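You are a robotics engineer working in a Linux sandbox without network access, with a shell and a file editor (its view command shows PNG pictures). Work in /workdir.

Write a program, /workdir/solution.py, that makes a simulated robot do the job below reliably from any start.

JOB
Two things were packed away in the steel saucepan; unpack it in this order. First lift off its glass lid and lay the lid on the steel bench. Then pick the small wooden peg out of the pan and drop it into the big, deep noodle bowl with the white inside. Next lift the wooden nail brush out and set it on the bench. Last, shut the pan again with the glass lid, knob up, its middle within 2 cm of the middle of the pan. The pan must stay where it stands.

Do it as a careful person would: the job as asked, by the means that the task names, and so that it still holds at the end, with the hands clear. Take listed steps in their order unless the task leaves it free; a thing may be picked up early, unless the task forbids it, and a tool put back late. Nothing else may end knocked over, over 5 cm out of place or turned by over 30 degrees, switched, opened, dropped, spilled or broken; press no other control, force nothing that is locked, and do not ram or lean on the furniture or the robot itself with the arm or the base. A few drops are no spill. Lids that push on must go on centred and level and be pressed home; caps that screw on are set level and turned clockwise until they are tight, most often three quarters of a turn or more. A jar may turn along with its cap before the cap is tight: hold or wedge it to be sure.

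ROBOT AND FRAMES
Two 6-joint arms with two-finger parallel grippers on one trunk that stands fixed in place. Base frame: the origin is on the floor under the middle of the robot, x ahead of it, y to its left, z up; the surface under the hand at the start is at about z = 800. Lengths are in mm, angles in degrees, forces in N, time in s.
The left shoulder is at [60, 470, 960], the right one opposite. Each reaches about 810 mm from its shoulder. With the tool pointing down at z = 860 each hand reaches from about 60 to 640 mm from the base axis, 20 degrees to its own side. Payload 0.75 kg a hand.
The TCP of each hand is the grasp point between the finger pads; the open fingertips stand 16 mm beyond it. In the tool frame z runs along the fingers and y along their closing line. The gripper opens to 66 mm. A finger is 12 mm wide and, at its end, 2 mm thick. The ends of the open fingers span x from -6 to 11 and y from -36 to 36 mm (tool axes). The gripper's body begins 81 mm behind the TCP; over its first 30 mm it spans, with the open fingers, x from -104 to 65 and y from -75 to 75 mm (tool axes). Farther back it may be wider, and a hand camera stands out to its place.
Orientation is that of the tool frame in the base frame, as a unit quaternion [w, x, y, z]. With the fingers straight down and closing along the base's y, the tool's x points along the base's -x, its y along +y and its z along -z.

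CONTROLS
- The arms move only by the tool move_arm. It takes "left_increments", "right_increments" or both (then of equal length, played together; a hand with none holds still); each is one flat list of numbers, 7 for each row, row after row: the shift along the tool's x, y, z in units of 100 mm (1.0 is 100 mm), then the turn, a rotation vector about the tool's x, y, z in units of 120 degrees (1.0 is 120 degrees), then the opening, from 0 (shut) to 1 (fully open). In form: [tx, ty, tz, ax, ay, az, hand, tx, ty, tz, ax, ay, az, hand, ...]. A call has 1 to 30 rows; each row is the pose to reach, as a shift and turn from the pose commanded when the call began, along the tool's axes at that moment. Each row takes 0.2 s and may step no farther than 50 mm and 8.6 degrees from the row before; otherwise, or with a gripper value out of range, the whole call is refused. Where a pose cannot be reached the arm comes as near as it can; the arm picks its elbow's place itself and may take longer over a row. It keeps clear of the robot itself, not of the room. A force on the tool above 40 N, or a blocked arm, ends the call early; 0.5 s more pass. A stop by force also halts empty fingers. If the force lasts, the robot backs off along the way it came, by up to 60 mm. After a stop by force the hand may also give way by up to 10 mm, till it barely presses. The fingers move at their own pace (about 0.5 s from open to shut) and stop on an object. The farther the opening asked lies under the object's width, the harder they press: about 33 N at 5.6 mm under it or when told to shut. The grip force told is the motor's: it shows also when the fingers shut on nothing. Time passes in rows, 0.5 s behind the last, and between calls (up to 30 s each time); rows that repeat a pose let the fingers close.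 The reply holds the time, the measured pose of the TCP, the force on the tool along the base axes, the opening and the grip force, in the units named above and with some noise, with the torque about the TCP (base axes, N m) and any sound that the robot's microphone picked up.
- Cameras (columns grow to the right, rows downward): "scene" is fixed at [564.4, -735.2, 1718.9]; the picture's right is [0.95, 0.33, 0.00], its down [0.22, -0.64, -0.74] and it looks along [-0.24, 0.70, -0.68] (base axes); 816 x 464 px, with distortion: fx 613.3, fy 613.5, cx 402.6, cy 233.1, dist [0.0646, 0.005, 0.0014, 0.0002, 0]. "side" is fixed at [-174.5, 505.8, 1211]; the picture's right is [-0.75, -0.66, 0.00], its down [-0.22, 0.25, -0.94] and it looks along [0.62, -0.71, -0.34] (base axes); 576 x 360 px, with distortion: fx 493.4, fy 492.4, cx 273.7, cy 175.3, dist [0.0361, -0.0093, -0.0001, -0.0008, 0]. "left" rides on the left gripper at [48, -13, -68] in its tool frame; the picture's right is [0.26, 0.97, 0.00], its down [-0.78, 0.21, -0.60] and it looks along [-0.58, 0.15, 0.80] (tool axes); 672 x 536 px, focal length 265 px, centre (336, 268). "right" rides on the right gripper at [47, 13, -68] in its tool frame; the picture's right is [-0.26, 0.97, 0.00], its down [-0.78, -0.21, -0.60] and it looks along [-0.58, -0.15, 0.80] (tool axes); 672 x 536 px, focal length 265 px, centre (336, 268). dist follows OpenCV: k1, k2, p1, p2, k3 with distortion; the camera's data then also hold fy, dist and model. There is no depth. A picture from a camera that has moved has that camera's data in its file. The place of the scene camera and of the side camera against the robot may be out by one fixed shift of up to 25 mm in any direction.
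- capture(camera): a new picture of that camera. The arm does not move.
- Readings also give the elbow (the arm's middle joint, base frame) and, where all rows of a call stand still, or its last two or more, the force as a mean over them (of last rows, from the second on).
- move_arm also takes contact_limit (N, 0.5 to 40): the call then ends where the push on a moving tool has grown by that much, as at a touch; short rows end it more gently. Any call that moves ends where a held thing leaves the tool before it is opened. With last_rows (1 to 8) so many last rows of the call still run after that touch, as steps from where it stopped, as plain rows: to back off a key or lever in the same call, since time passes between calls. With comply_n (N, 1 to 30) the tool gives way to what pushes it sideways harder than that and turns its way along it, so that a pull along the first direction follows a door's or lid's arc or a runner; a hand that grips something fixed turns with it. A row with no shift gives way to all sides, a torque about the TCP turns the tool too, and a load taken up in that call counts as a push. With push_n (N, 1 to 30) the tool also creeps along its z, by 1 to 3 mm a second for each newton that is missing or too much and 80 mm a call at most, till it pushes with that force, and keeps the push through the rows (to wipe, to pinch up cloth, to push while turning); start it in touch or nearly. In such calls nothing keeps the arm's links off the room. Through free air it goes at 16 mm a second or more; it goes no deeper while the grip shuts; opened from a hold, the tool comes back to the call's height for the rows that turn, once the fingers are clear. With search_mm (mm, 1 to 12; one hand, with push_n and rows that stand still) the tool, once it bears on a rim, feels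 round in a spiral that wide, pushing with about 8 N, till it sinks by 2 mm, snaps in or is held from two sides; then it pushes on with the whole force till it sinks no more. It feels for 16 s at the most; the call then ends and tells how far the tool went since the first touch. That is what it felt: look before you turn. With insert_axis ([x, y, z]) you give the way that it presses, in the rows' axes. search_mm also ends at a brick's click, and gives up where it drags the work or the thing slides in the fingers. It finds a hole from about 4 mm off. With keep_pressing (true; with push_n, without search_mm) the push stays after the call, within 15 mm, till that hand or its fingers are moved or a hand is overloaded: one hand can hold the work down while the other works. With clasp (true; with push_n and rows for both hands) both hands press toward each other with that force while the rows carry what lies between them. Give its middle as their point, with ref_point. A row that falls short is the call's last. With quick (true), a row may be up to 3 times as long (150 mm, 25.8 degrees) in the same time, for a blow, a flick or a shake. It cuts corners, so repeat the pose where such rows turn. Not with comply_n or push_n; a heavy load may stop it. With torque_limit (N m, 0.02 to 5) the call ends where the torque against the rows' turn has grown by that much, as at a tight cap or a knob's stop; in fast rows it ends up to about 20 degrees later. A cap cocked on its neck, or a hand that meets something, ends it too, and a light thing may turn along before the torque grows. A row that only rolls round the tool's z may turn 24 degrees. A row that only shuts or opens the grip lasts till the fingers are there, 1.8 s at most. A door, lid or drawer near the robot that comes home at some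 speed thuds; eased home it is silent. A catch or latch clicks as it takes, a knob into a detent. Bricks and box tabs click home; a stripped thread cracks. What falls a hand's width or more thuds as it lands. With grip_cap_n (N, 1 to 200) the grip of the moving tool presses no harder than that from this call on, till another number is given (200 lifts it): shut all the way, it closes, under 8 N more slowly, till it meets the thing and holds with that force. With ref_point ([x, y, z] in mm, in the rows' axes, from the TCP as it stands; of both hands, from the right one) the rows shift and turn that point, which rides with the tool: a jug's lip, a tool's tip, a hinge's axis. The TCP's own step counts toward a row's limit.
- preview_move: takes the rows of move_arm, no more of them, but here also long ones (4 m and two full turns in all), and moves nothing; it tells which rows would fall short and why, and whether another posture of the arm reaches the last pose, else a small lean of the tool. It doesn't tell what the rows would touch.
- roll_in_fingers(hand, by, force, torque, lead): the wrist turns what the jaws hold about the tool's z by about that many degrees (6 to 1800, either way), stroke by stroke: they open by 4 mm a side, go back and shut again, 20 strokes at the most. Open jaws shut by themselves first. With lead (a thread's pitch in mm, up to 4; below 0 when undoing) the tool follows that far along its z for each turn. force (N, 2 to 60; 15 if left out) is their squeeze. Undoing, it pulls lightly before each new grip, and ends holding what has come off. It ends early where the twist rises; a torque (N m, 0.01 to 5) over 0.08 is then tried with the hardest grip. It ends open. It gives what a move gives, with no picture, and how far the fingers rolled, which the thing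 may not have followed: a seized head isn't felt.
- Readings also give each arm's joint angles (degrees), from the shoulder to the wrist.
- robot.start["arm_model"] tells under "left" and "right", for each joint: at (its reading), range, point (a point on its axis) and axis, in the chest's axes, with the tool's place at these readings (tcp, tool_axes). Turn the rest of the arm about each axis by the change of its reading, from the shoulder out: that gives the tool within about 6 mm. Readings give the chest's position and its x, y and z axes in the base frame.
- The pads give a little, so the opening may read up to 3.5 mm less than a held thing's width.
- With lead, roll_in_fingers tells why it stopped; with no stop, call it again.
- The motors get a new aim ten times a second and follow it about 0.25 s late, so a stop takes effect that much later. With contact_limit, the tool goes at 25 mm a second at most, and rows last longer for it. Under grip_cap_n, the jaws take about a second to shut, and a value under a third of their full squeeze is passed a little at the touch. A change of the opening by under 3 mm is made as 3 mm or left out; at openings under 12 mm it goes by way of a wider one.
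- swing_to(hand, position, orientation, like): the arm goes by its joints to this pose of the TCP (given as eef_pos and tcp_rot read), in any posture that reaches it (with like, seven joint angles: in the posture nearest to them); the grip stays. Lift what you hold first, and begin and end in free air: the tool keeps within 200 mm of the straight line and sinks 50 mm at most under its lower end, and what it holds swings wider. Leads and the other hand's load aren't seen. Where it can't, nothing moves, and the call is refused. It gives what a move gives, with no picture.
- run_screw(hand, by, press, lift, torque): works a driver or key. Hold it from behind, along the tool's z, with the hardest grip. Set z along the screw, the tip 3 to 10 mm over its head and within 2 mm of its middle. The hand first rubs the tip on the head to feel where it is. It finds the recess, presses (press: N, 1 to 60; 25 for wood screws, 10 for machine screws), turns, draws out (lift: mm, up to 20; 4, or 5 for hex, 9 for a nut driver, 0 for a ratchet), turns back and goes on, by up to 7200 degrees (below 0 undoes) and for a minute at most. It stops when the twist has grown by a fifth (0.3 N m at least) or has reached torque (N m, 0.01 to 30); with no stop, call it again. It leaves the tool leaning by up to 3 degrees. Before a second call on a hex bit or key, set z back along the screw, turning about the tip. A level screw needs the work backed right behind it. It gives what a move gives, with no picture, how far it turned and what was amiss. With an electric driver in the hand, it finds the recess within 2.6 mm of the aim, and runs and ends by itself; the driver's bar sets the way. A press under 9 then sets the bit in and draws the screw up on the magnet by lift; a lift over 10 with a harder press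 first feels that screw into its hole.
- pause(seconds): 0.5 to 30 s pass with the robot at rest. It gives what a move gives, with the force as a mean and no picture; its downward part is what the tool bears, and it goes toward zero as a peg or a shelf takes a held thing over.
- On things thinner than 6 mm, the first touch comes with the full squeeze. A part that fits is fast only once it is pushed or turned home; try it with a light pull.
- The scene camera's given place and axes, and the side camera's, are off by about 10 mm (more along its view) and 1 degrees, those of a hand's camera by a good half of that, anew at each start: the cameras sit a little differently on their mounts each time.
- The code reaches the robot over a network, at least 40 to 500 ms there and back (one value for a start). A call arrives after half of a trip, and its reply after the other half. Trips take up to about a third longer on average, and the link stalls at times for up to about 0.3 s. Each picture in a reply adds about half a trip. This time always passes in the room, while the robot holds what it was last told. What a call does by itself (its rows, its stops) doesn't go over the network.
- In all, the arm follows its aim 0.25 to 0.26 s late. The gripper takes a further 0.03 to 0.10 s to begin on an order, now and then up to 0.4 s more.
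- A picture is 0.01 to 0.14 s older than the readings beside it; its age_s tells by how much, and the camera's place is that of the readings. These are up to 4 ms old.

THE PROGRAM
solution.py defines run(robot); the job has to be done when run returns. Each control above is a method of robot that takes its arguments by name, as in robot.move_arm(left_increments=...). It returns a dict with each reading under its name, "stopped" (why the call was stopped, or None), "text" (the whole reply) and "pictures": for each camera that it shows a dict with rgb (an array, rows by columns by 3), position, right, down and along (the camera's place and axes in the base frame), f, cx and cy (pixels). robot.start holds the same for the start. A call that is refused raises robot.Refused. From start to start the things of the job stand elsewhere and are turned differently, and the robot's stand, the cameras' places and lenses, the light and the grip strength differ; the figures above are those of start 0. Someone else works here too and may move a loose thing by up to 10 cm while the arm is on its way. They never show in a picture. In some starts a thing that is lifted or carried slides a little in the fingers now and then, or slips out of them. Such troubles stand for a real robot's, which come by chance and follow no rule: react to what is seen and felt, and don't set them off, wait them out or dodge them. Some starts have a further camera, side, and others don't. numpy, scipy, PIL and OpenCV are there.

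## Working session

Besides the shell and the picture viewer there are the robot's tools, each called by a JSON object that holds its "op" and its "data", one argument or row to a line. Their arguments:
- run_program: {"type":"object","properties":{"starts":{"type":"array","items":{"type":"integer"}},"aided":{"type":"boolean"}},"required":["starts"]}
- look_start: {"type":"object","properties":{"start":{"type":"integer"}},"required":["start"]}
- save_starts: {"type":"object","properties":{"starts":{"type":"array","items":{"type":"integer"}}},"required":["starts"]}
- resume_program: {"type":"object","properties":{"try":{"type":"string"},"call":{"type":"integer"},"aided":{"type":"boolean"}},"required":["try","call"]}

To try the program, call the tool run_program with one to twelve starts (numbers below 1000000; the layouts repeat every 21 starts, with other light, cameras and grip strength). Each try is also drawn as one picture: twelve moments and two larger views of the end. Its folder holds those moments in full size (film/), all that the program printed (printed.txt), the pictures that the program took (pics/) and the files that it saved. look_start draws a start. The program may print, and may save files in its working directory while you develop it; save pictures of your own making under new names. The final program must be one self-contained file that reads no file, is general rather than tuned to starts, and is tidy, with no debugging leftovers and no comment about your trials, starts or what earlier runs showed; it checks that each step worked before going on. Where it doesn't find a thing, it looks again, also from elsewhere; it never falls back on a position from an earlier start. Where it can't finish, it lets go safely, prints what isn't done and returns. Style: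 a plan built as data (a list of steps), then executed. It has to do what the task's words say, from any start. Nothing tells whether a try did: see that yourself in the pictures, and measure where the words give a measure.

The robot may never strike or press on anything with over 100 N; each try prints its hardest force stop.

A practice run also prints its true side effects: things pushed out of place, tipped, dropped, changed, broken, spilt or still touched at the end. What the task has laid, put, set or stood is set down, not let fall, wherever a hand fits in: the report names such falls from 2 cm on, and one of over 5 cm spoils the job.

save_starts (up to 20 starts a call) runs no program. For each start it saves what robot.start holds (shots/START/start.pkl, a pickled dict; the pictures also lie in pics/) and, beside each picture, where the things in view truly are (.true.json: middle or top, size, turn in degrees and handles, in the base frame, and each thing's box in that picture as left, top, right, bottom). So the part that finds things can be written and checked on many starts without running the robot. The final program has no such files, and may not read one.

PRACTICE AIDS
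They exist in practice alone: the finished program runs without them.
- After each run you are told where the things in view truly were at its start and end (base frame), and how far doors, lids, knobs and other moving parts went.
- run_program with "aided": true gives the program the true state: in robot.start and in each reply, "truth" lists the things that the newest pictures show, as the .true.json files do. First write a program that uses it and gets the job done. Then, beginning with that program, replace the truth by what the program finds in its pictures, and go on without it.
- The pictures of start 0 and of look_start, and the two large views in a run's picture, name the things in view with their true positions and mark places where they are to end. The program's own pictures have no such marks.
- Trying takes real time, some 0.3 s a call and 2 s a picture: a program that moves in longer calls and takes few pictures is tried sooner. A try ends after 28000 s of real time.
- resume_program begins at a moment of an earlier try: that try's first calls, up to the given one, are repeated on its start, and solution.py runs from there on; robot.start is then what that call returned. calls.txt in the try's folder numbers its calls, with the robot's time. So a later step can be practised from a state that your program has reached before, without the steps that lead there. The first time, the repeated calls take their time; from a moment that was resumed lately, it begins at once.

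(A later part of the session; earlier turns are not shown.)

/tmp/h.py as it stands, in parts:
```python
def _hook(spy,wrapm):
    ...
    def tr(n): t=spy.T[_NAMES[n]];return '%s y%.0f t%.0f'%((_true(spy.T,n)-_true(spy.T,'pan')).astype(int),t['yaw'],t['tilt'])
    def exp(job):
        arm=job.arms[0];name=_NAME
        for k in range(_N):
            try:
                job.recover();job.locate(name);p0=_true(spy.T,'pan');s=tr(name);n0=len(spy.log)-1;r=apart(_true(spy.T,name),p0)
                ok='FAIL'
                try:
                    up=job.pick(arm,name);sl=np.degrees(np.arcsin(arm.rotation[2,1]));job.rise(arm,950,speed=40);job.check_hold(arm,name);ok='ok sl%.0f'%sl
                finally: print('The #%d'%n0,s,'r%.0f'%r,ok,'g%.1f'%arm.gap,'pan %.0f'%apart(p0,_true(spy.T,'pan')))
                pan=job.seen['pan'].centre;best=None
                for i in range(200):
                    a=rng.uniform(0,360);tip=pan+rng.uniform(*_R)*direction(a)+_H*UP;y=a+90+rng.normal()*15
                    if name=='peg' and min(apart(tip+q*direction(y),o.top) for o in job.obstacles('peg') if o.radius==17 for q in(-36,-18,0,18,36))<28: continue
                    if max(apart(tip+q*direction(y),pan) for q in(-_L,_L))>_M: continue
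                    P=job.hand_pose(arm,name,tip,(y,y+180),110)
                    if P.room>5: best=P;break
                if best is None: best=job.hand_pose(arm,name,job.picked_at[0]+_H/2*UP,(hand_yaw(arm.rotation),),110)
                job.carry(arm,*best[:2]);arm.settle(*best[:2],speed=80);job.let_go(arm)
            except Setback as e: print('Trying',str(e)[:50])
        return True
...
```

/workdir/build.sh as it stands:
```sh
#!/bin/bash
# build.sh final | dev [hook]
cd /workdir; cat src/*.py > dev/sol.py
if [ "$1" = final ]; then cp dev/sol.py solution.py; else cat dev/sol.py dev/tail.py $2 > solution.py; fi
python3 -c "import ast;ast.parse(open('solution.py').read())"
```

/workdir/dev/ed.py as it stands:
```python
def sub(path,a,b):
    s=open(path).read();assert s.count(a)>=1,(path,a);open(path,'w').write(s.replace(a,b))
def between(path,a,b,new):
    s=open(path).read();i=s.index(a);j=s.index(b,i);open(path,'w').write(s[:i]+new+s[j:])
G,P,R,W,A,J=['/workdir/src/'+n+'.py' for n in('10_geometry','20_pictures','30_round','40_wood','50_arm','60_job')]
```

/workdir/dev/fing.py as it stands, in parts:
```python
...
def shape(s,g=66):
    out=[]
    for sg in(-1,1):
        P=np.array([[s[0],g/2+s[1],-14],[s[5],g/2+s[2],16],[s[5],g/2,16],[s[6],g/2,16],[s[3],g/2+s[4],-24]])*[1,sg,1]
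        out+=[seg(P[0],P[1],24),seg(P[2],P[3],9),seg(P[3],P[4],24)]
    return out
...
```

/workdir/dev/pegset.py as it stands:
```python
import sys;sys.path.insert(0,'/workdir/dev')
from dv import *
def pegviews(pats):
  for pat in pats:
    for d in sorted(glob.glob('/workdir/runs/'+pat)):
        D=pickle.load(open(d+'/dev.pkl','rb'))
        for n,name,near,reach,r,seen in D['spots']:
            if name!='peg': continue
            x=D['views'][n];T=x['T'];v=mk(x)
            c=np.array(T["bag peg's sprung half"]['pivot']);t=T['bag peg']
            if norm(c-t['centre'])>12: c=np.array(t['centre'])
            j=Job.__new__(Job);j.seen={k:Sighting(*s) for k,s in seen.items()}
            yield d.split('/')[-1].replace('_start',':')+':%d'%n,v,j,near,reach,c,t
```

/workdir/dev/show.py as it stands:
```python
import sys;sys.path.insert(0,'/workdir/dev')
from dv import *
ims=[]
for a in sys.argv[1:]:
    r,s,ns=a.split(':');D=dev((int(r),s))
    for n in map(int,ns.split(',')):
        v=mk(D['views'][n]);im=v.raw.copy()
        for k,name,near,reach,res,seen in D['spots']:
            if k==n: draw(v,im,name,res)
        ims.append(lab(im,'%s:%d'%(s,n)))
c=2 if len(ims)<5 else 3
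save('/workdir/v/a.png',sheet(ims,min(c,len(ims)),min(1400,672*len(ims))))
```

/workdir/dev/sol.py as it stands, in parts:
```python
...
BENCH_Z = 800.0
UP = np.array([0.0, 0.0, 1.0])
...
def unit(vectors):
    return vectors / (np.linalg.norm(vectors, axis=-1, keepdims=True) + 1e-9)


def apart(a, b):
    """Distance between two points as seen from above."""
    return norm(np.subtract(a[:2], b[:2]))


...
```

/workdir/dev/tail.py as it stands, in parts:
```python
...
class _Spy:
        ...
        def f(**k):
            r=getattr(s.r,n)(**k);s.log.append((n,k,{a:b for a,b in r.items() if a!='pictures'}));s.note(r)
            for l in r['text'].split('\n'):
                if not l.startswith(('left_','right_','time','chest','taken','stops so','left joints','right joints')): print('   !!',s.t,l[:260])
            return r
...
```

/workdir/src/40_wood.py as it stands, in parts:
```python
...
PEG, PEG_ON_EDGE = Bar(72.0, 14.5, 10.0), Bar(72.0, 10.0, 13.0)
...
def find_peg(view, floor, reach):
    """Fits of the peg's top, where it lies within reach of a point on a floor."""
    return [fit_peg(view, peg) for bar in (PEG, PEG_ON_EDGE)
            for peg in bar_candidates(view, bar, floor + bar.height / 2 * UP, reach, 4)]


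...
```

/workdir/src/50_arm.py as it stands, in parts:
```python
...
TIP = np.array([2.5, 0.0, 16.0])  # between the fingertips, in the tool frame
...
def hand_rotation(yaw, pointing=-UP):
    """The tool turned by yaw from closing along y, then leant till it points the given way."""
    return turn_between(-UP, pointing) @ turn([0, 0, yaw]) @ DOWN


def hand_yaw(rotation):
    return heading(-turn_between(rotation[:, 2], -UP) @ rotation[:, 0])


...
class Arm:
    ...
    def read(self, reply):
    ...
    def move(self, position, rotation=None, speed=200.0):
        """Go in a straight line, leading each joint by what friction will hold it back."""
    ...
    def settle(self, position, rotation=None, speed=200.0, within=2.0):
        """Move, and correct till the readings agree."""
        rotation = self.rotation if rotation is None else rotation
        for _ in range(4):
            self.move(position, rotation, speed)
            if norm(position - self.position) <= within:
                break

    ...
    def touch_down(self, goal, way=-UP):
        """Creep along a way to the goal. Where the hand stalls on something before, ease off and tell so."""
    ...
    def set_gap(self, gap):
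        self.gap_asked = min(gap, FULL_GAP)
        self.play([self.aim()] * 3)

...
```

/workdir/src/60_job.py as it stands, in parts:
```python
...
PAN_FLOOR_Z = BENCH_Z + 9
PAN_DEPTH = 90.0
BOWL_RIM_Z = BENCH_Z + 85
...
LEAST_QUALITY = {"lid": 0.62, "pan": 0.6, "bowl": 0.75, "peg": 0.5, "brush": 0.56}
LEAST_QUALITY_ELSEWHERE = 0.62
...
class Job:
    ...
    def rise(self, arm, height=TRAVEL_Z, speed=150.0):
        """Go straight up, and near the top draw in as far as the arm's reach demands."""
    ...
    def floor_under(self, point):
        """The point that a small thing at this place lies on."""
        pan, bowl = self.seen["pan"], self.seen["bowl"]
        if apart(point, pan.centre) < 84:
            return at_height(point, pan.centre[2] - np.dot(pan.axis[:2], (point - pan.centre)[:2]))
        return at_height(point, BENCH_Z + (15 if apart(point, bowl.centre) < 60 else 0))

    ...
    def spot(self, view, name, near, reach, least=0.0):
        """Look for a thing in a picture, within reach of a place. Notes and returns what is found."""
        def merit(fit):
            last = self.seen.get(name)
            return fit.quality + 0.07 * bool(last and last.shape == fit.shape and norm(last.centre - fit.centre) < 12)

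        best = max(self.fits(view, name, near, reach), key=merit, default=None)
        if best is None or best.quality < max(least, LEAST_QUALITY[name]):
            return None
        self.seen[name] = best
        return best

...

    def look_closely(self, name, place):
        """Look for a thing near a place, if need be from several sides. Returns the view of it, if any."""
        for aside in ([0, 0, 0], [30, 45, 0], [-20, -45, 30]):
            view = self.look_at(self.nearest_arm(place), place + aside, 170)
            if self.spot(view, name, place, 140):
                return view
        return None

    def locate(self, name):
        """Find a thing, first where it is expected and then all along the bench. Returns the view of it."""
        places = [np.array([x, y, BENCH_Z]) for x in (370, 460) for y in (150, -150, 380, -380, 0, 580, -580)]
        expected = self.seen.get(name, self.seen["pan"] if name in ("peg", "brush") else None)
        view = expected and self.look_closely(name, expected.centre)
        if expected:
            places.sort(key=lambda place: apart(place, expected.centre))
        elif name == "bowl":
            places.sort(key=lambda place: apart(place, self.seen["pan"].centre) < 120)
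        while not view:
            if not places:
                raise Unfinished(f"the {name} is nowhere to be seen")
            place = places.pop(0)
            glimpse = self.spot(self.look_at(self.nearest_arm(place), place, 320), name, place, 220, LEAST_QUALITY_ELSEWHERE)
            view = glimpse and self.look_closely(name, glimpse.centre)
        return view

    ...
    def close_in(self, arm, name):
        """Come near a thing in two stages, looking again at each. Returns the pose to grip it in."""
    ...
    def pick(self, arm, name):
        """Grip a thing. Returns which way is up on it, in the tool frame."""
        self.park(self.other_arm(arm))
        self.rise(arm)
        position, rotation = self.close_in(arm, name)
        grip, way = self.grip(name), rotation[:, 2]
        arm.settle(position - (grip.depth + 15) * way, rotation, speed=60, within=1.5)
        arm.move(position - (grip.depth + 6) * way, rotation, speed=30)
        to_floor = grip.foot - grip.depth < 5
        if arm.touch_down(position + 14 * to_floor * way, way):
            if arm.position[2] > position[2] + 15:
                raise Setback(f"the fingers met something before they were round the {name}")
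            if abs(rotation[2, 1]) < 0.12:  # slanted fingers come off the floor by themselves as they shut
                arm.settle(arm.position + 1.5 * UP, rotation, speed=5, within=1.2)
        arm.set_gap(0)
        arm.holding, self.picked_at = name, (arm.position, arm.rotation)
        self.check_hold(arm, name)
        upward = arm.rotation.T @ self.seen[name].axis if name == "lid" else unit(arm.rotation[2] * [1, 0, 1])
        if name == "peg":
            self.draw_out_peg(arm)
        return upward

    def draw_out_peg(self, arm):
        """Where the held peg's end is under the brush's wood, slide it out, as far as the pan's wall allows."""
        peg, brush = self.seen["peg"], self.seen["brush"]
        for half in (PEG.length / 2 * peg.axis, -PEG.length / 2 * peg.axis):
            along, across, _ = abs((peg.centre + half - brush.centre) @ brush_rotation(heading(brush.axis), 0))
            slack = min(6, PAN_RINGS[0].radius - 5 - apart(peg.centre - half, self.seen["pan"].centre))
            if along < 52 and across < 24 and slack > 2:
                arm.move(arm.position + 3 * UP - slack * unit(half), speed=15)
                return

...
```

```bash
cd /workdir && cat dev/tr.py; python3 dev/tr.py 022_start24 148 160 "bag peg" | cut -c1-170; echo; python3 dev/tr.py 022_start24 74 86 "bag peg" | cut -c1-170; echo; python3 dev/tr.py 022_start31 108 122 "bag peg" | cut -c1-170; grep -h "spot peg.*NONE" runs/022*/trace.txt | cut -c1-100
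```

```text
import sys;sys.path.insert(0,'/workdir/dev')
from dv import *
D=pickle.load(open('/workdir/runs/'+sys.argv[1]+'/dev.pkl','rb'));st={};T={}
nm=sys.argv[4] if len(sys.argv)>4 else 'nail brush'
for i,(n,k,r) in enumerate(D['log']):
    st={**st,**r}
    for t in r.get('truth') or []: T[t['name']]=t
    if int(sys.argv[2])<=i+1<=int(sys.argv[3]):
        s='right' if 'right_increments' in k or k.get('camera')=='right' else 'left'
        R=qR(st[s+'_tcp_rot']);t=T.get(nm,{})
        print(i+1,n[:3],(st[s+'_eef_pos']+R@TIP).round(1),'sl%.0f'%np.degrees(np.arcsin(R[2,1])),'g',st[s+'_finger_gap'],'Fz%.0f'%st[s+'_ft_force'][2],np.array(t.get('centre',0)).astype(int),t.get('yaw'),t.get('tilt'))
148 mov [290.9 190.1 830.4] sl-20 g 28.1 Fz6 [284 201 811] -51.0 3
149 mov [289.5 192.8 822.1] sl-20 g 28.1 Fz6 [284 201 811] -51.0 3
150 mov [288.9 193.2 820.5] sl-20 g 28.1 Fz7 [284 201 811] -51.0 3
151 mov [288.4 194.2 818.4] sl-20 g 28.1 Fz5 [284 201 811] -51.0 3
152 mov [287.3 195.6 815.7] sl-20 g 28.1 Fz5 [284 201 811] -51.0 3
153 mov [287.6 195.6 813.8] sl-20 g 27.8 Fz8 [284 201 811] -51.0 3
154 mov [288.  195.3 813.2] sl-20 g 27.4 Fz12 [284 201 811] -52.0 4
155 mov [287.8 195.3 813.3] sl-20 g 27.4 Fz3 [284 201 811] -52.0 4
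156 mov [288.2 194.2 817.3] sl-19 g 0.0 Fz4 [282 203 811] -51.0 3
157 mov [288.2 194.2 817.2] sl-19 g 0.0 Fz4 [282 203 811] -51.0 3
158 mov [287.7 193.6 971. ] sl-20 g 0.0 Fz-9 [282 203 811] -51.0 3
159 mov [284.7 194.6 980.7] sl-0 g 66.0 Fz4 [282 203 811] -51.0 3
160 mov [284.8 194.4 981.2] sl-1 g 66.0 Fz3 [282 203 811] -51.0 3

74 mov [303.9 151.4 822. ] sl-1 g 27.9 Fz6 [300 154 813] -90.0 3
75 mov [304.1 151.1 819.5] sl-1 g 27.9 Fz6 [300 154 813] -90.0 3
76 mov [303.5 151.4 816.4] sl-1 g 27.9 Fz7 [300 154 813] -90.0 3
77 mov [302.9 150.6 813.6] sl-1 g 27.9 Fz6 [300 154 813] -90.0 3
78 mov [303.1 150.5 811.3] sl-1 g 27.9 Fz5 [300 154 813] -90.0 3
79 mov [303.3 150.4 809.5] sl-1 g 27.9 Fz9 [300 154 813] -90.0 3
80 mov [303.4 150.4 809.3] sl-1 g 27.9 Fz13 [300 154 813] -90.0 3
81 mov [303.3 150.3 809.4] sl-1 g 27.9 Fz1 [300 154 813] -90.0 3
82 mov [303.  150.8 810.1] sl-1 g 27.9 Fz-4 [300 154 813] -90.0 3
83 mov [303.7 150.4 811.2] sl-1 g 14.2 Fz-0 [300 152 814] -90.0 4
84 mov [297.8 151.3 810.2] sl-1 g 14.2 Fz-5 [294 153 813] -90.0 3
85 mov [297.2 150.6 934. ] sl-0 g 14.2 Fz-9 [295 153 937] -90.0 3
86 mov [270.3 153.2 944.7] sl-21 g 14.2 Fz-4 [276 157 945] -177.0 21

108 mov [297.3 173.6 843.6] sl12 g 28.0 Fz-5 [278 188 811] -41.0 3
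109 cap [297.3 173.6 843.6] sl12 g 28.0 Fz-5 [278 188 811] -41.0 3
110 mov [295.5 178.3 831.8] sl12 g 28.0 Fz6 [278 188 811] -41.0 3
111 mov [294.7 179.4 827.8] sl13 g 28.0 Fz4 [278 188 811] -41.0 3
112 mov [294.3 181.3 819.5] sl12 g 28.0 Fz5 [278 188 811] -41.0 3
113 mov [293.9 181.7 817.2] sl12 g 28.0 Fz6 [278 188 811] -41.0 3
114 mov [293.5 181.7 814.9] sl12 g 28.0 Fz6 [278 188 811] -41.0 3
115 mov [292.7 182.8 812.6] sl12 g 28.0 Fz6 [278 188 811] -41.0 3
116 mov [292.2 182.2 811. ] sl12 g 27.7 Fz7 [278 188 811] -41.0 3
117 mov [291.6 181.5 810.2] sl12 g 27.5 Fz9 [278 188 811] -41.0 3
118 mov [291.1 181.1 809.2] sl12 g 27.4 Fz12 [278 188 811] -41.0 4
119 mov [290.9 181.2 809.1] sl12 g 27.5 Fz2 [278 189 811] -41.0 4
120 mov [291.3 180.7 813. ] sl12 g 4.0 Fz0 [278 188 811] -37.0 3
121 mov [289.1 179.9 968.5] sl12 g 0.0 Fz-8 [278 188 811] -37.0 4
122 mov [286.2 184.4 974.7] sl2 g 65.9 Fz3 [278 188 811] -37.0 4
  466s v44 spot peg eye [272. 134. 927.] NONE true [279. 210. 817.]
  407s v41 spot peg eye [285. 175. 916.] NONE true [274. 118. 816.]
  192s v28 spot peg eye [292. 102. 919.] NONE true [282. 187. 816.]
  211s v32 spot peg eye [289. 101. 920.] NONE true [282. 187. 816.]
  258s v39 spot peg eye [298. 109. 917.] NONE true [282. 186. 816.]
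  338s v50 spot peg eye [297. 109. 917.] NONE true [280. 187. 816.]
```

```bash
cd /workdir && ls runs/022_start31/pics | head; ls runs/022_start31/pics | wc -l; python3 dev/show.py 22:31:23,28 22:24:44 22:25:41
```

```text
000_left.json
000_left.png
000_right.json
000_right.png
000_scene.json
000_scene.png
000_side.json
000_side.png
004_left.json
004_left.png
110
```

View /workdir/v/a.png

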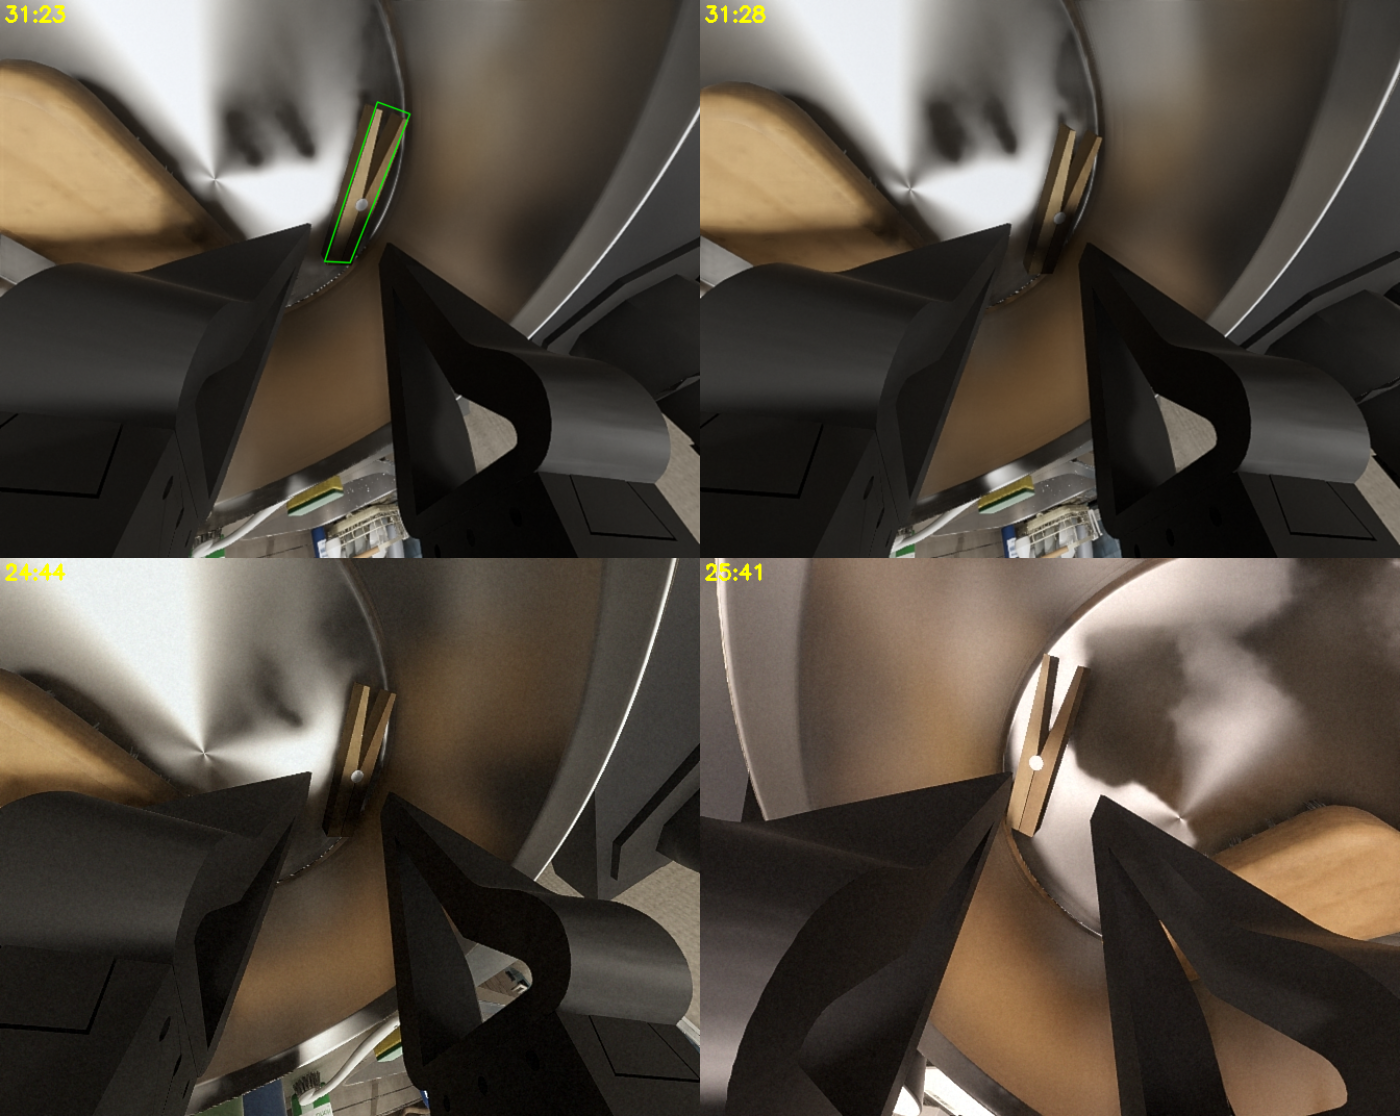

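```bash
cd /workdir && cat > /tmp/t3.py <<'E'
import sys;sys.path.insert(0,'/workdir/dev')
from pegset import *
for name,v,j,near,reach,c,t in pegviews(['022*','021_start31','021_start24']):
    if apart(c,j.seen['pan'].centre)<55 or reach>150: continue
    F=sorted(find_peg(v,j.floor_under(near),reach),key=lambda f:-f.quality)[:3]
    if F and F[0].quality>.6: continue
    print(name,'z%d'%v.eye[2],*['%.2f%s(%d,%d)'%(f.quality,'E'*(f.shape!=PEG),(f.centre-c)@f.axis,(f.centre-c)@np.cross(UP,f.axis)) for f in F])
E
python3 /tmp/t3.py
```

```text
022:24:38 z925 0.54(1,-2) 0.43E(2,-2) 0.31(-24,0)
022:24:44 z926 0.51(2,0) 0.38E(0,6) 0.32(-25,-1)
022:25:23 z921 0.55(-5,0) 0.34E(-5,6) 0.22E(59,-53)
022:25:35 z916 0.54(-7,-1) 0.34E(-8,2) 0.12(9,40)
022:25:38 z915 0.58(-3,-1) 0.42(12,-1) 0.32E(-2,3)
022:25:41 z916 0.49(2,0) 0.42E(-6,4) 0.21E(39,-82)
022:25:44 z915 0.52(0,0) 0.28E(-2,-2) 0.20E(-69,62)
022:25:46 z915 0.60(-6,0) 0.47(4,1) 0.36E(7,4)
022:31:27 z919 0.50(-1,5) 0.40(-19,-7) 0.38E(-11,-13)
022:31:28 z919 0.43(2,8) 0.42E(0,14) 0.41(-27,-8)
022:31:31 z917 0.51(-1,5) 0.43E(0,9) 0.40(-21,-7)
022:31:32 z920 0.49(0,7) 0.42E(-9,-14) 0.37E(-14,-14)
022:31:35 z920 0.50(-1,5) 0.44E(0,14) 0.36(-25,-7)
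022:31:36 z928 0.52(-3,-5) 0.42E(0,6) 0.27(-33,-5)
022:31:39 z917 0.49(0,-6) 0.42E(-1,3) 0.39(-22,-7)
022:31:42 z919 0.51(-1,5) 0.43(-17,-6) 0.39E(-10,-12)
022:31:43 z925 0.54(0,-5) 0.33E(-15,-12) 0.26E(44,69)
022:31:46 z919 0.51(-1,5) 0.43E(0,13) 0.40(-24,-6)
022:31:47 z926 0.55(0,-5) 0.32E(-14,-11) 0.25(-33,-4)
022:31:50 z917 0.45(0,7) 0.43E(0,3) 0.39(-21,-7)
021:31:28 z1068 0.50E(38,-28) 0.46(15,-4) 0.43E(18,-28)
021:31:34 z1067 0.55(12,-4) 0.50E(32,-26) 0.45(-41,31)
021:31:38 z1069 0.57(12,-4) 0.51E(33,-27) 0.42(-30,30)
021:31:42 z922 0.57(-7,-9) 0.37E(-13,-6) 0.12(9,36)
021:31:43 z1068 0.46(13,-4) 0.38E(41,-27) 0.37(47,-30)
021:31:44 z1056 0.47(11,-1) 0.27(-26,2) 0.25E(-69,-128)
021:31:46 z1014 0.45E(-71,73) 0.39(57,-77) 0.29E(87,-62)
021:31:49 z1015 0.44E(-72,74) 0.40(-61,78) 0.35E(98,-72)
021:31:51 z1032 0.12E(-57,40)
```

```bash
cd /workdir && python3 - <<'E'
import sys;sys.path.insert(0,'dev')
from ed import *
sub(J,'fit.quality + 0.07 * bool','fit.quality + 0.09 * bool')
sub(J,'if best is None or best.quality < max(least, LEAST_QUALITY[name]):','if best is None or best.quality < least or merit(best) < LEAST_QUALITY[name]:')
sub(J,'def look_closely(self, name, place):','def look_closely(self, name, place, least=0.0):')
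sub(J,'if self.spot(view, name, place, 140):','if self.spot(view, name, place, 140, least):')
sub(J,'self.look_closely(name, glimpse.centre)','self.look_closely(name, glimpse.centre, LEAST_QUALITY_ELSEWHERE)')
sub(J,'''        position, rotation = self.close_in(arm, name)
        grip, way''','''        position, rotation = self.close_in(arm, name)
        if name == "peg" and self.rake_peg(arm):
            position, rotation = self.close_in(arm, name)
        grip, way''')
sub(J,'''    def draw_out_peg''','''    def rake_peg(self, arm):
        """Where the peg lies along the pan's wall, draw it inward with shut fingers, and tell so."""
        peg, pan = self.seen["peg"], self.seen["pan"]
        side = np.cross(pan.axis, peg.axis)
        offset = side @ (peg.centre - pan.centre)
        if abs(offset) < 52 or apart(peg.centre, pan.centre) > PAN_RADIUS:
            return False
        outward = np.sign(offset) * side
        way = unit(0.33 * outward - pan.axis)
        rotation = hand_rotation(hand_yaw(arm.rotation), way)
        position = peg.centre + (peg.shape.width / 2 + 2) * outward - rotation @ TIP
        arm.set_gap(0)
        arm.settle(position - 15 * way, rotation, speed=40, within=1.5)
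        arm.touch_down(position + 24 * way, way)
        arm.move(arm.position - 28 * outward + UP, speed=15)
        self.seen["peg"] = peg._replace(centre=peg.centre - 25 * outward)
        self.rise(arm, BENCH_Z + 150)
        return True

    def draw_out_peg''')
sub(J,'PAN_DEPTH = 90.0','PAN_RADIUS, PAN_DEPTH = 84.0, 90.0')
s=open(J).read();import re
print(re.findall(r'.*[<>] 84.*',s));s=re.sub(r'([<>]) 84\b',r'\1 PAN_RADIUS',s);open(J,'w').write(s)
E
(cat dev/h_wall.py; echo "_SEED=1;_NAME='peg';_N=9;_R=(52,66);_H=18;_L=36;_M=74") > /tmp/h.py; ./build.sh dev /tmp/h.py
```

```text
['        if apart(point, pan.centre) < 84:', '            if apart(thing.centre, pan.centre) < 84:', '        if apart(thing, self.seen["pan"].centre) > 84 and apart(thing, taker.shoulder) < 700:']
```

{"op": "run_program", "data": {
  "starts": [25,31,24],
  "aided": true
}}

```text
start 25: the program ran to its end; ended at 662 s after 419 calls; force stops 0; side effects: none; picture: runs/023_start25/film.png
truly, at the start (base frame, mm): saucepan lid middle [323.0, 150.0, 920.0], turned 0.0 degrees; steel bench top [420.0, -50.0, 800.0], turned -90.0 degrees; bag peg middle [300.0, 154.0, 813.0], turned -90.0 degrees; noodle bowl middle [323.0, -146.0, 842.0], turned -156.0 degrees; nail brush middle [351.0, 150.0, 828.0], turned -90.0 degrees; saucepan middle [409.0, 150.0, 858.0], turned 0.0 degrees; bag peg's sprung half middle [305.0, 146.0, 813.0], turned to -0.0 degrees (shut 0.0, open 15.0); tumbler middle [550.0, 150.0, 846.0], turned -90.0 degrees; teapot lid middle [570.0, -58.0, 903.0], turned 80.0 degrees; handleless tea cup middle [535.0, 65.0, 839.0], turned -90.0 degrees; mug middle [550.0, 275.0, 847.0], turned -70.0 degrees; teapot middle [570.0, -60.0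, 847.0], turned 80.0 degrees; toaster browning dial middle [647.0, 160.0, 838.0], turned to 100.0 degrees (shut 0.0, open 250.0); toaster cancel button middle [650.0, 220.0, 838.0], slid to -0.0 (shut 0.0, open 2.0)
truly, at the end (base frame, mm): saucepan lid middle [360.0, 422.0, 829.0], turned 2.0 degrees; steel bench top [420.0, -50.0, 800.0], turned -90.0 degrees; bag peg middle [275.0, 116.0, 812.0], turned 57.0 degrees; noodle bowl middle [323.0, -146.0, 842.0], turned -156.0 degrees; nail brush middle [327.0, 158.0, 826.0], turned -88.0 degrees; saucepan middle [381.0, 158.0, 855.0], turned 0.0 degrees; slice of bread middle [379.0, -580.0, 813.0]; bread plate middle [380.0, -580.0, 808.0], turned -90.0 degrees; mug middle [550.0, 275.0, 847.0], turned -70.0 degrees; bag peg's sprung half middle [276.0, 126.0, 812.0], turned to -0.0 degrees (shut 0.0, open 15.0); mug middle [610.0, 390.0, 847.0], turned -120.0 degrees
truly, parts that move: bag peg's sprung half turns from 0 (shut) to 15 (open) degrees: -0 at the start, -0 to -0 on the way, -0 at the end; toaster browning dial turns from 0 (shut) to 250 (open) degrees: 100 at the start, 100 to 100 on the way, 100 at the end; toaster cancel button slides from 0 (shut) to 2 (open) mm: -0 at the start, -0 to -0 on the way, -0 at the end; microwave door turns from 0 (shut) to 100 (open) degrees: 0 at the start, 0 to 0 on the way, 0 at the end; rice cooker heat dial turns from 210 (shut) to 0 (open) degrees: 210 at the start, 210 to 210 on the way, 210 at the end; top bench unit drawer slides from 0 (shut) to 605 (open) mm: 0 at the start, 0 to 0 on the way, 0 at the end; kettle switch turns from 0 (shut) to 14 (open) degrees: 0 at the start, 0 to 0 on the way, 0 at the end
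The #71 [-27   0   9] y-90 t3 r27 ok sl1 g14.1 pan 0
The #99 [-37 -39   8] y-114 t3 r54 ok sl-12 g14.1 pan 1
The #151 [-53  15   8] y172 t3 r55 FAIL g0.0 pan 0
Trying the peg is not in the fingers
The #170 [-61  13   7] y170 t3 r63 FAIL g0.0 pan 3
Trying the peg is not in the fingers
The #218 [-63  13   7] y167 t3 r65 FAIL g0.0 pan 7
Trying the peg is not in the fingers
The #268 [-63  12   7] y167 t3 r65 FAIL g0.0 pan 8
Trying the peg is not in the fingers
The #312 [-62  13   7] y167 t3 r64 FAIL g0.0 pan 9
Trying the peg is not in the fingers
The #360 [-62  10   6] y168 t2 r63 ok sl20 g14.4 pan 3
The #409 [-25 -38   8] y57 t2 r46 FAIL g28.2 pan 0
Trying the peg is no longer where it was

start 31: the program ran to its end; ended at 819 s after 512 calls; force stops 0; side effects: none; picture: runs/023_start31/film.png
truly, at the start (base frame, mm): saucepan lid middle [323.0, 150.0, 920.0], turned 0.0 degrees; steel bench top [420.0, -50.0, 800.0], turned -90.0 degrees; bag peg middle [300.0, 154.0, 813.0], turned -90.0 degrees; noodle bowl middle [313.0, -244.0, 842.0], turned -10.0 degrees; nail brush middle [351.0, 150.0, 828.0], turned -90.0 degrees; saucepan middle [409.0, 150.0, 858.0], turned 0.0 degrees; bag peg's sprung half middle [305.0, 146.0, 813.0], turned to -0.0 degrees (shut 0.0, open 15.0); mug middle [550.0, 275.0, 847.0], turned -70.0 degrees; tumbler middle [550.0, 150.0, 846.0], turned -90.0 degrees; teapot lid middle [570.0, -58.0, 903.0], turned 80.0 degrees; handleless tea cup middle [535.0, 65.0, 839.0], turned -90.0 degrees; teapot middle [570.0, -60.0, 847.0], turned 80.0 degrees; toaster cancel button middle [650.0, 220.0, 838.0], slid to -0.0 (shut 0.0, open 2.0); toaster browning dial middle [647.0, 160.0, 838.0], turned to 100.0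 degrees (shut 0.0, open 250.0); mug middle [610.0, 390.0, 847.0], turned -120.0 degrees; toaster lever middle [756.0, 190.0, 926.0], slid to -0.0 (shut 0.0, open 76.0)
truly, at the end (base frame, mm): saucepan lid middle [371.0, 418.0, 829.0], turned -1.0 degrees; steel bench top [420.0, -50.0, 800.0], turned -90.0 degrees; bag peg middle [273.0, 151.0, 810.0], turned -150.0 degrees; noodle bowl middle [313.0, -244.0, 842.0], turned -10.0 degrees; nail brush middle [349.0, 173.0, 822.0], turned -78.0 degrees; saucepan middle [405.0, 185.0, 849.0], turned 11.0 degrees; slice of bread middle [379.0, -580.0, 813.0]; bread plate middle [380.0, -580.0, 808.0], turned -90.0 degrees; bag peg's sprung half middle [268.0, 142.0, 810.0], turned to -0.0 degrees (shut 0.0, open 15.0); mug middle [550.0, 275.0, 847.0], turned -70.0 degrees; mug middle [610.0, 390.0, 847.0], turned -120.0 degrees
truly, parts that move: bag peg's sprung half turns from 0 (shut) to 15 (open) degrees: -0 at the start, -0 to -0 on the way, -0 at the end; toaster cancel button slides from 0 (shut) to 2 (open) mm: -0 at the start, -0 to -0 on the way, -0 at the end; toaster browning dial turns from 0 (shut) to 250 (open) degrees: 100 at the start, 100 to 100 on the way, 100 at the end; toaster lever slides from 0 (shut) to 76 (open) mm: -0 at the start, -0 to -0 on the way, -0 at the end; microwave door turns from 0 (shut) to 100 (open) degrees: 0 at the start, 0 to 0 on the way, 0 at the end; rice cooker heat dial turns from 210 (shut) to 0 (open) degrees: 210 at the start, 210 to 210 on the way, 210 at the end; kitchen scale tare button slides from 0 (shut) to 2 (open) mm: -0 at the start, -0 to -0 on the way, -0 at the end; kettle switch turns from 0 (shut) to 14 (open) degrees: 0 at the start, 0 to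 0 on the way, 0 at the end
The #71 [-27   0   9] y-90 t3 r27 ok sl-0 g14.3 pan 0
The #98 [-46  38   8] y-43 t3 r60 ok sl16 g14.3 pan 1
The #156 [-53 -27   8] y-154 t3 r60 ok sl-3 g14.4 pan 2
The #217 [-43  41   8] y139 t3 r60 FAIL g0.0 pan 2
Trying the peg is not in the fingers
The #266 [-47  43   7] y133 t3 r64 FAIL g0.0 pan 2
Trying the peg is not in the fingers
The #313 [-47  43   7] y133 t3 r64 FAIL g0.0 pan 4
Trying the peg is not in the fingers
The #360 [-48  43   7] y135 t3 r65 FAIL g0.0 pan 3
Trying the peg is not in the fingers
The #411 [-50  39   7] y137 t3 r65 FAIL g0.0 pan 11
Trying the peg is not in the fingers
The #460 [-52  31   6] y142 t0 r61 ok sl-5 g14.3 pan 0

start 24: the program ran to its end; ended at 743 s after 402 calls; force stops 0; side effects: none; picture: runs/023_start24/film.png
truly, at the start (base frame, mm): saucepan lid middle [323.0, 150.0, 920.0], turned 0.0 degrees; steel bench top [420.0, -50.0, 800.0], turned -90.0 degrees; bag peg middle [300.0, 154.0, 813.0], turned -90.0 degrees; noodle bowl middle [360.0, -121.0, 842.0], turned 77.0 degrees; nail brush middle [351.0, 150.0, 828.0], turned -90.0 degrees; saucepan middle [409.0, 150.0, 858.0], turned 0.0 degrees; bag peg's sprung half middle [305.0, 146.0, 813.0], turned to -0.0 degrees (shut 0.0, open 15.0); teapot lid middle [570.0, -58.0, 903.0], turned 80.0 degrees; handleless tea cup middle [535.0, 65.0, 839.0], turned -90.0 degrees; teapot middle [570.0, -60.0, 847.0], turned 80.0 degrees; tumbler middle [550.0, 150.0, 846.0], turned -90.0 degrees; mug middle [550.0, 275.0, 847.0], turned -70.0 degrees
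truly, at the end (base frame, mm): saucepan lid middle [369.0, 436.0, 829.0], turned 1.0 degrees; steel bench top [420.0, -50.0, 800.0], turned -90.0 degrees; bag peg middle [298.0, 218.0, 812.0], turned -73.0 degrees; noodle bowl middle [360.0, -121.0, 842.0], turned 77.0 degrees; nail brush middle [345.0, 138.0, 828.0], turned -100.0 degrees; saucepan middle [399.0, 149.0, 857.0], turned -4.0 degrees; slice of bread middle [379.0, -580.0, 813.0]; bread plate middle [380.0, -580.0, 808.0], turned -90.0 degrees; bag peg's sprung half middle [305.0, 212.0, 813.0], turned to -0.0 degrees (shut 0.0, open 15.0); mug middle [550.0, 275.0, 847.0], turned -70.0 degrees; microwave door middle [628.0, -654.0, 941.0], turned to 0.0 degrees (shut 0.0, open 100.0)
truly, parts that move: bag peg's sprung half turns from 0 (shut) to 15 (open) degrees: -0 at the start, -0 to 15 on the way, -0 at the end; microwave door turns from 0 (shut) to 100 (open) degrees: 0 at the start, 0 to 0 on the way, 0 at the end; toaster browning dial turns from 0 (shut) to 250 (open) degrees: 100 at the start, 100 to 100 on the way, 100 at the end; toaster cancel button slides from 0 (shut) to 2 (open) mm: -0 at the start, -0 to -0 on the way, -0 at the end; rice cooker heat dial turns from 210 (shut) to 0 (open) degrees: 210 at the start, 210 to 210 on the way, 210 at the end; kettle switch turns from 0 (shut) to 14 (open) degrees: 0 at the start, 0 to 0 on the way, 0 at the end
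The #66 [-27   0   9] y-90 t3 r27 ok sl1 g14.1 pan 0
The #92 [-62   2   7] y-180 t3 r62 ok sl-12 g14.1 pan 2
The #144 [-27  48   8] y-71 t3 r55 ok sl-0 g11.6 pan 1
The #196 [-43 -36   8] y59 t3 r56 ok sl15 g14.2 pan 1
The #221 [-21  58   9] y-72 t3 r62 FAIL g0.0 pan 1
Trying the peg is not in the fingers
The #267 [-20  60   9] y-72 t3 r64 FAIL g28.1 pan 0
Trying the peg is no longer where it was
The #302 [-20  60   9] y-72 t3 r64 FAIL g28.1 pan 0
Trying the peg is no longer where it was
The #311 [-20  60   9] y-72 t3 r64 FAIL g0.0 pan 2
Trying the peg is not in the fingers
The #358 [-19  60   9] y-72 t3 r64 FAIL g0.0 pan 1
Trying the peg is not in the fingers
```

```bash
cd /workdir && python3 dev/tr.py 023_start25 226 242 "bag peg" | cut -c1-170; echo; python3 dev/tr.py 023_start31 274 290 "bag peg" | cut -c1-170; echo; python3 dev/tr.py 023_start24 229 243 "bag peg" | cut -c1-170; echo;  python3 dev/tr.py 023_start25 157 167 "bag peg"
```

```text
226 mov [266.1 172.  826.5] sl12 g 0.0 Fz5 [268 163 811] 167.0 3
227 mov [263.8 172.4 825.1] sl12 g 0.0 Fz-3 [268 163 811] 167.0 3
228 mov [264.8 169.9 827.5] sl12 g 0.0 Fz-7 [268 163 811] 167.0 3
229 mov [265.  169.6 827.8] sl12 g 0.0 Fz-3 [268 163 811] 167.0 3
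230 mov [266.  168.1 827.5] sl11 g 0.0 Fz-2 [268 163 811] 167.0 3
231 mov [265.3 169.5 825.1] sl11 g 0.0 Fz-2 [268 163 811] 167.0 3
232 mov [264.7 171.  823.1] sl11 g 0.0 Fz-2 [268 163 811] 167.0 3
233 mov [264.1 171.6 821.1] sl11 g 0.0 Fz-1 [268 163 811] 167.0 3
234 mov [264.2 171.6 820.3] sl11 g 0.0 Fz0 [268 163 811] 167.0 3
235 mov [264.1 170.9 819.6] sl11 g 0.0 Fz-0 [267 163 811] 167.0 3
236 mov [263.3 172.  818. ] sl11 g 0.0 Fz2 [266 164 811] 167.0 3
237 mov [263.5 171.9 816.6] sl11 g 0.0 Fz4 [266 164 811] 167.0 3
238 mov [262.4 171.3 815.5] sl10 g 0.0 Fz4 [265 164 811] 167.0 3
239 mov [261.6 172.1 813.9] sl10 g 0.0 Fz4 [264 165 811] 167.0 3
240 mov [261.6 172.1 813.6] sl10 g 0.0 Fz11 [264 165 811] 167.0 3
241 mov [261.7 172.  813.6] sl10 g 0.0 Fz-2 [264 165 811] 167.0 3
242 mov [288.9 161.9 817.6] sl10 g 0.0 Fz1 [264 165 811] 167.0 3

274 mov [298.9 182.5 841.3] sl-17 g 0.0 Fz3 [287 193 812] 133.0 3
275 mov [285.8 198.1 821.4] sl-15 g 0.0 Fz-6 [287 193 812] 133.0 3
276 mov [288.2 195.8 829.6] sl-14 g 0.0 Fz-10 [287 193 812] 133.0 3
277 mov [288.4 195.7 829.9] sl-14 g 0.0 Fz-6 [287 193 812] 133.0 3
278 mov [289.4 194.1 829.3] sl-13 g 0.0 Fz-4 [287 193 812] 133.0 3
279 mov [288.  196.1 827. ] sl-13 g 0.0 Fz-5 [287 193 812] 133.0 3
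280 mov [287.9 196.2 826.1] sl-13 g 0.0 Fz-3 [287 193 812] 133.0 3
281 mov [288.3 196.  825.2] sl-13 g 0.0 Fz-1 [287 193 812] 133.0 3
282 mov [286.9 197.5 822.9] sl-13 g 0.0 Fz-2 [287 193 812] 133.0 3
283 mov [287.4 196.7 822.3] sl-12 g 0.0 Fz-0 [287 193 812] 133.0 3
284 mov [286.7 198.3 820.3] sl-12 g 0.0 Fz-1 [287 193 812] 133.0 3
285 mov [286.9 197.9 818.7] sl-12 g 0.0 Fz0 [287 193 812] 133.0 3
286 mov [286.8 198.4 817.7] sl-12 g 0.0 Fz2 [287 194 812] 133.0 3
287 mov [287.  198.7 816.8] sl-12 g 0.0 Fz2 [287 194 812] 133.0 3
288 mov [286.6 199.5 815.2] sl-12 g 0.0 Fz6 [286 194 811] 133.0 5
289 mov [286.7 199.4 814.9] sl-12 g 0.0 Fz10 [286 194 811] 133.0 5
290 mov [286.8 199.4 815.6] sl-12 g 0.0 Fz-3 [286 194 812] 133.0 4

229 mov [296.1 215.9 827.5] sl18 g 0.0 Fz-4 [299 213 812] -72.0 3
230 mov [295.7 215.7 829.9] sl17 g 0.0 Fz-4 [299 213 812] -72.0 3
231 mov [296.5 216.2 828.9] sl16 g 0.0 Fz-2 [299 213 812] -72.0 3
232 mov [296.2 216.3 827.8] sl16 g 0.0 Fz-2 [299 213 812] -72.0 3
233 mov [296.6 215.9 827.6] sl16 g 0.0 Fz-1 [299 213 812] -72.0 3
234 mov [296.2 216.2 825.8] sl16 g 0.0 Fz0 [299 213 812] -72.0 3
235 mov [295.  217.4 824.1] sl16 g 0.0 Fz-0 [299 213 812] -72.0 3
236 mov [295.2 217.5 823. ] sl16 g 0.0 Fz2 [299 213 812] -72.0 3
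237 mov [295.1 217.8 821.2] sl15 g 0.0 Fz2 [299 213 812] -72.0 3
238 mov [295.9 218.8 820.2] sl15 g 0.0 Fz3 [299 213 812] -72.0 3
239 mov [295.9 219.  818.7] sl15 g 0.0 Fz4 [299 213 812] -72.0 3
240 mov [296.2 218.9 817.8] sl15 g 0.0 Fz6 [299 213 812] -73.0 3
241 mov [296.2 219.  816.7] sl15 g 0.0 Fz8 [299 213 811] -73.0 4
242 mov [296.3 219.1 816.4] sl15 g 0.0 Fz14 [299 213 811] -73.0 4
243 mov [296.3 219.  816.5] sl15 g 0.0 Fz-3 [299 213 811] -73.0 4

157 mov [289.2 164.2 828.3] sl-8 g 28.2 Fz-4 [280 165 812] 172.0 3
158 mov [288.6 164.6 821.9] sl-8 g 28.2 Fz6 [280 165 812] 172.0 3
159 mov [288.1 165.2 819.1] sl-8 g 28.2 Fz6 [280 165 812] 172.0 3
160 mov [288.2 165.2 816.9] sl-8 g 28.2 Fz6 [280 165 812] 172.0 3
161 mov [288.2 165.3 815.1] sl-8 g 28.2 Fz6 [280 165 812] 172.0 3
162 mov [287.8 165.7 812.2] sl-8 g 28.2 Fz6 [280 165 812] 172.0 3
163 mov [287.9 165.6 811.4] sl-8 g 28.2 Fz8 [281 165 812] 171.0 4
164 mov [287.9 165.4 811.2] sl-8 g 28.5 Fz12 [280 165 812] 171.0 4
165 mov [287.8 165.4 811.3] sl-8 g 28.2 Fz-2 [280 165 812] 171.0 4
166 mov [288.1 164.9 814.8] sl-8 g 0.0 Fz-1 [273 164 811] 170.0 3
167 mov [288.4 164.7 815. ] sl-8 g 0.0 Fz-1 [273 164 811] 170.0 3
```

```bash
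cd /workdir && python3 dev/tr.py 023_start31 271 275 "bag peg" | cut -c1-170;python3 dev/tr.py 023_start25 222 226 "bag peg" | cut -c1-170; grep -v "mv \|nd \|spot pan\|spot brush" runs/023_start25/trace.txt | awk '/The #99/{f=1} f' | head -14 | cut -c1-170; sed -i 's/^    def exp(job):/    wrapm(Arm,"touch_down",lambda r,a,*x,**k:a.holding or print("  touchview",a.look().n))\n    def exp(job):/' dev/h_wall.py; (cat dev/h_wall.py; echo "_SEED=1;_NAME='peg';_N=5;_R=(52,66);_H=18;_L=36;_M=74") > /tmp/h.py; ./build.sh dev /tmp/h.py
```

```text
271 mov [300.9 179.7 850.2] sl-17 g 27.7 Fz6 [287 193 812] 133.0 3
272 mov [299.3 182.1 842.1] sl-17 g 27.7 Fz6 [287 193 812] 133.0 3
273 cap [299.3 182.1 842.1] sl-17 g 27.7 Fz6 [287 193 812] 133.0 3
274 mov [298.9 182.5 841.3] sl-17 g 0.0 Fz3 [287 193 812] 133.0 3
275 mov [285.8 198.1 821.4] sl-15 g 0.0 Fz-6 [287 193 812] 133.0 3
222 mov [280.9 165.2 844.1] sl12 g 27.8 Fz6 [268 163 811] 167.0 3
223 mov [280.6 167.3 839.5] sl12 g 27.8 Fz4 [268 163 811] 167.0 3
224 cap [280.6 167.3 839.5] sl12 g 27.8 Fz4 [268 163 811] 167.0 3
225 mov [280.8 167.7 839.3] sl12 g 0.0 Fz2 [268 163 811] 167.0 3
226 mov [266.1 172.  826.5] sl12 g 0.0 Fz5 [268 163 811] 167.0 3
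The #99 [-37 -39   8] y-114 t3 r54 ok sl-12 g14.1 pan 1
  gap 28.0 -> 28.2 [285.9 155.9 840.4] yaw -95 lean 16 F [-1.3  0.5  3.3]
  229s v27 spot peg eye [ 238.  150. 1065.] [284.4 168.8 815.8] [-0.24 -0.97 -0.  ] q0.78 err [ 8.4  4.8 -1.2]
  237s v28 spot peg eye [ 327.  198. 1010.] [279.4 170.3 814.7] [-0.24 -0.97 -0.  ] q0.84 err [ 3.4  6.3 -2.3]
  240s v29 spot peg eye [300. 195. 920.] [282.2 168.4 814.4] [-0.27 -0.96 -0.  ] q0.73 err [ 6.2  4.4 -2.6]
  touch True [289.  161.5 827. ]
  gap 0 -> 0.0 [289.4 161.1 830.5] yaw -105 lean 12 F [-5.1  3.3 -1.1]
The #151 [-53  15   8] y172 t3 r55 FAIL g0.0 pan 0
Trying the peg is not in the fingers
  gap 0 -> 0.0 [289.6 160.9 830.7] yaw -105 lean 12 F [-3.8  3.8 -0.7]
  262s v30 spot peg eye [ 248.  153. 1054.] [275.5 168.8 814.8] [-0.28 -0.96 -0.  ] q0.81 err [ 7.5  6.8 -1.2]
  270s v31 spot peg eye [ 335.  191. 1012.] [271.  169.9 813.6] [-0.28 -0.96 -0.  ] q0.88 err [ 3.   7.9 -2.4]
  276s v32 spot peg eye [313. 196. 917.] [271.9 168.1 813.4] [-0.32 -0.95 -0.  ] q0.73 err [ 3.9  6.1 -2.6]
  gap 0 -> 0.0 [290.7 157.6 856.8] yaw -106 lean 20 F [ 5.2 -5.8 -6.6]
```

{"op": "run_program", "data": {
  "starts": [25],
  "aided": true
}}

```text
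start 25: the program ran to its end; ended at 452 s after 277 calls; force stops 0; side effects: none; picture: runs/024_start25/film.png
truly, at the start (base frame, mm): saucepan lid middle [323.0, 150.0, 920.0], turned 0.0 degrees; steel bench top [420.0, -50.0, 800.0], turned -90.0 degrees; bag peg middle [300.0, 154.0, 813.0], turned -90.0 degrees; noodle bowl middle [323.0, -146.0, 842.0], turned -156.0 degrees; nail brush middle [351.0, 150.0, 828.0], turned -90.0 degrees; saucepan middle [409.0, 150.0, 858.0], turned 0.0 degrees; bag peg's sprung half middle [305.0, 146.0, 813.0], turned to -0.0 degrees (shut 0.0, open 15.0); tumbler middle [550.0, 150.0, 846.0], turned -90.0 degrees; teapot lid middle [570.0, -58.0, 903.0], turned 80.0 degrees; handleless tea cup middle [535.0, 65.0, 839.0], turned -90.0 degrees; mug middle [550.0, 275.0, 847.0], turned -70.0 degrees; teapot middle [570.0, -60.0, 847.0], turned 80.0 degrees; toaster browning dial middle [647.0, 160.0, 838.0], turned to 100.0 degrees (shut 0.0, open 250.0); toaster cancel button middle [650.0, 220.0, 838.0], slid to -0.0 (shut 0.0, open 2.0)
truly, at the end (base frame, mm): saucepan lid middle [370.0, 444.0, 829.0], turned 2.0 degrees; steel bench top [420.0, -50.0, 800.0], turned -90.0 degrees; bag peg middle [280.0, 113.0, 818.0], turned 11.0 degrees; noodle bowl middle [323.0, -146.0, 842.0], turned -156.0 degrees; nail brush middle [354.0, 149.0, 828.0], turned -88.0 degrees; saucepan middle [409.0, 149.0, 858.0], turned 0.0 degrees; slice of bread middle [379.0, -580.0, 813.0]; bread plate middle [380.0, -580.0, 808.0], turned -90.0 degrees; mug middle [550.0, 275.0, 847.0], turned -70.0 degrees; microwave door middle [628.0, -654.0, 941.0], turned to 0.0 degrees (shut 0.0, open 100.0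)
truly, parts that move: bag peg's sprung half turns from 0 (shut) to 15 (open) degrees: -0 at the start, -0 to -0 on the way, -0 at the end; toaster browning dial turns from 0 (shut) to 250 (open) degrees: 100 at the start, 100 to 100 on the way, 100 at the end; toaster cancel button slides from 0 (shut) to 2 (open) mm: -0 at the start, -0 to -0 on the way, -0 at the end; microwave door turns from 0 (shut) to 100 (open) degrees: 0 at the start, 0 to 0 on the way, 0 at the end; rice cooker heat dial turns from 210 (shut) to 0 (open) degrees: 210 at the start, 210 to 210 on the way, 210 at the end; top bench unit drawer slides from 0 (shut) to 605 (open) mm: 0 at the start, 0 to 0 on the way, 0 at the end; kettle switch turns from 0 (shut) to 14 (open) degrees: 0 at the start, 0 to 0 on the way, 0 at the end
The #69 [-27   0   9] y-90 t3 r27 ok sl-1 g14.4 pan 0
The #96 [-32 -45   9] y-110 t3 r55 ok sl-12 g9.6 pan 0
The #157 [-55   9  10] y11 t93 r56 ok sl-11 g9.6 pan 1
The #218 [-17 -44  13] y-9 t91 r47 ok sl-12 g9.3 pan 1
The #248 [-15 -46  12] y11 t92 r49 ok sl-12 g9.3 pan 0
```

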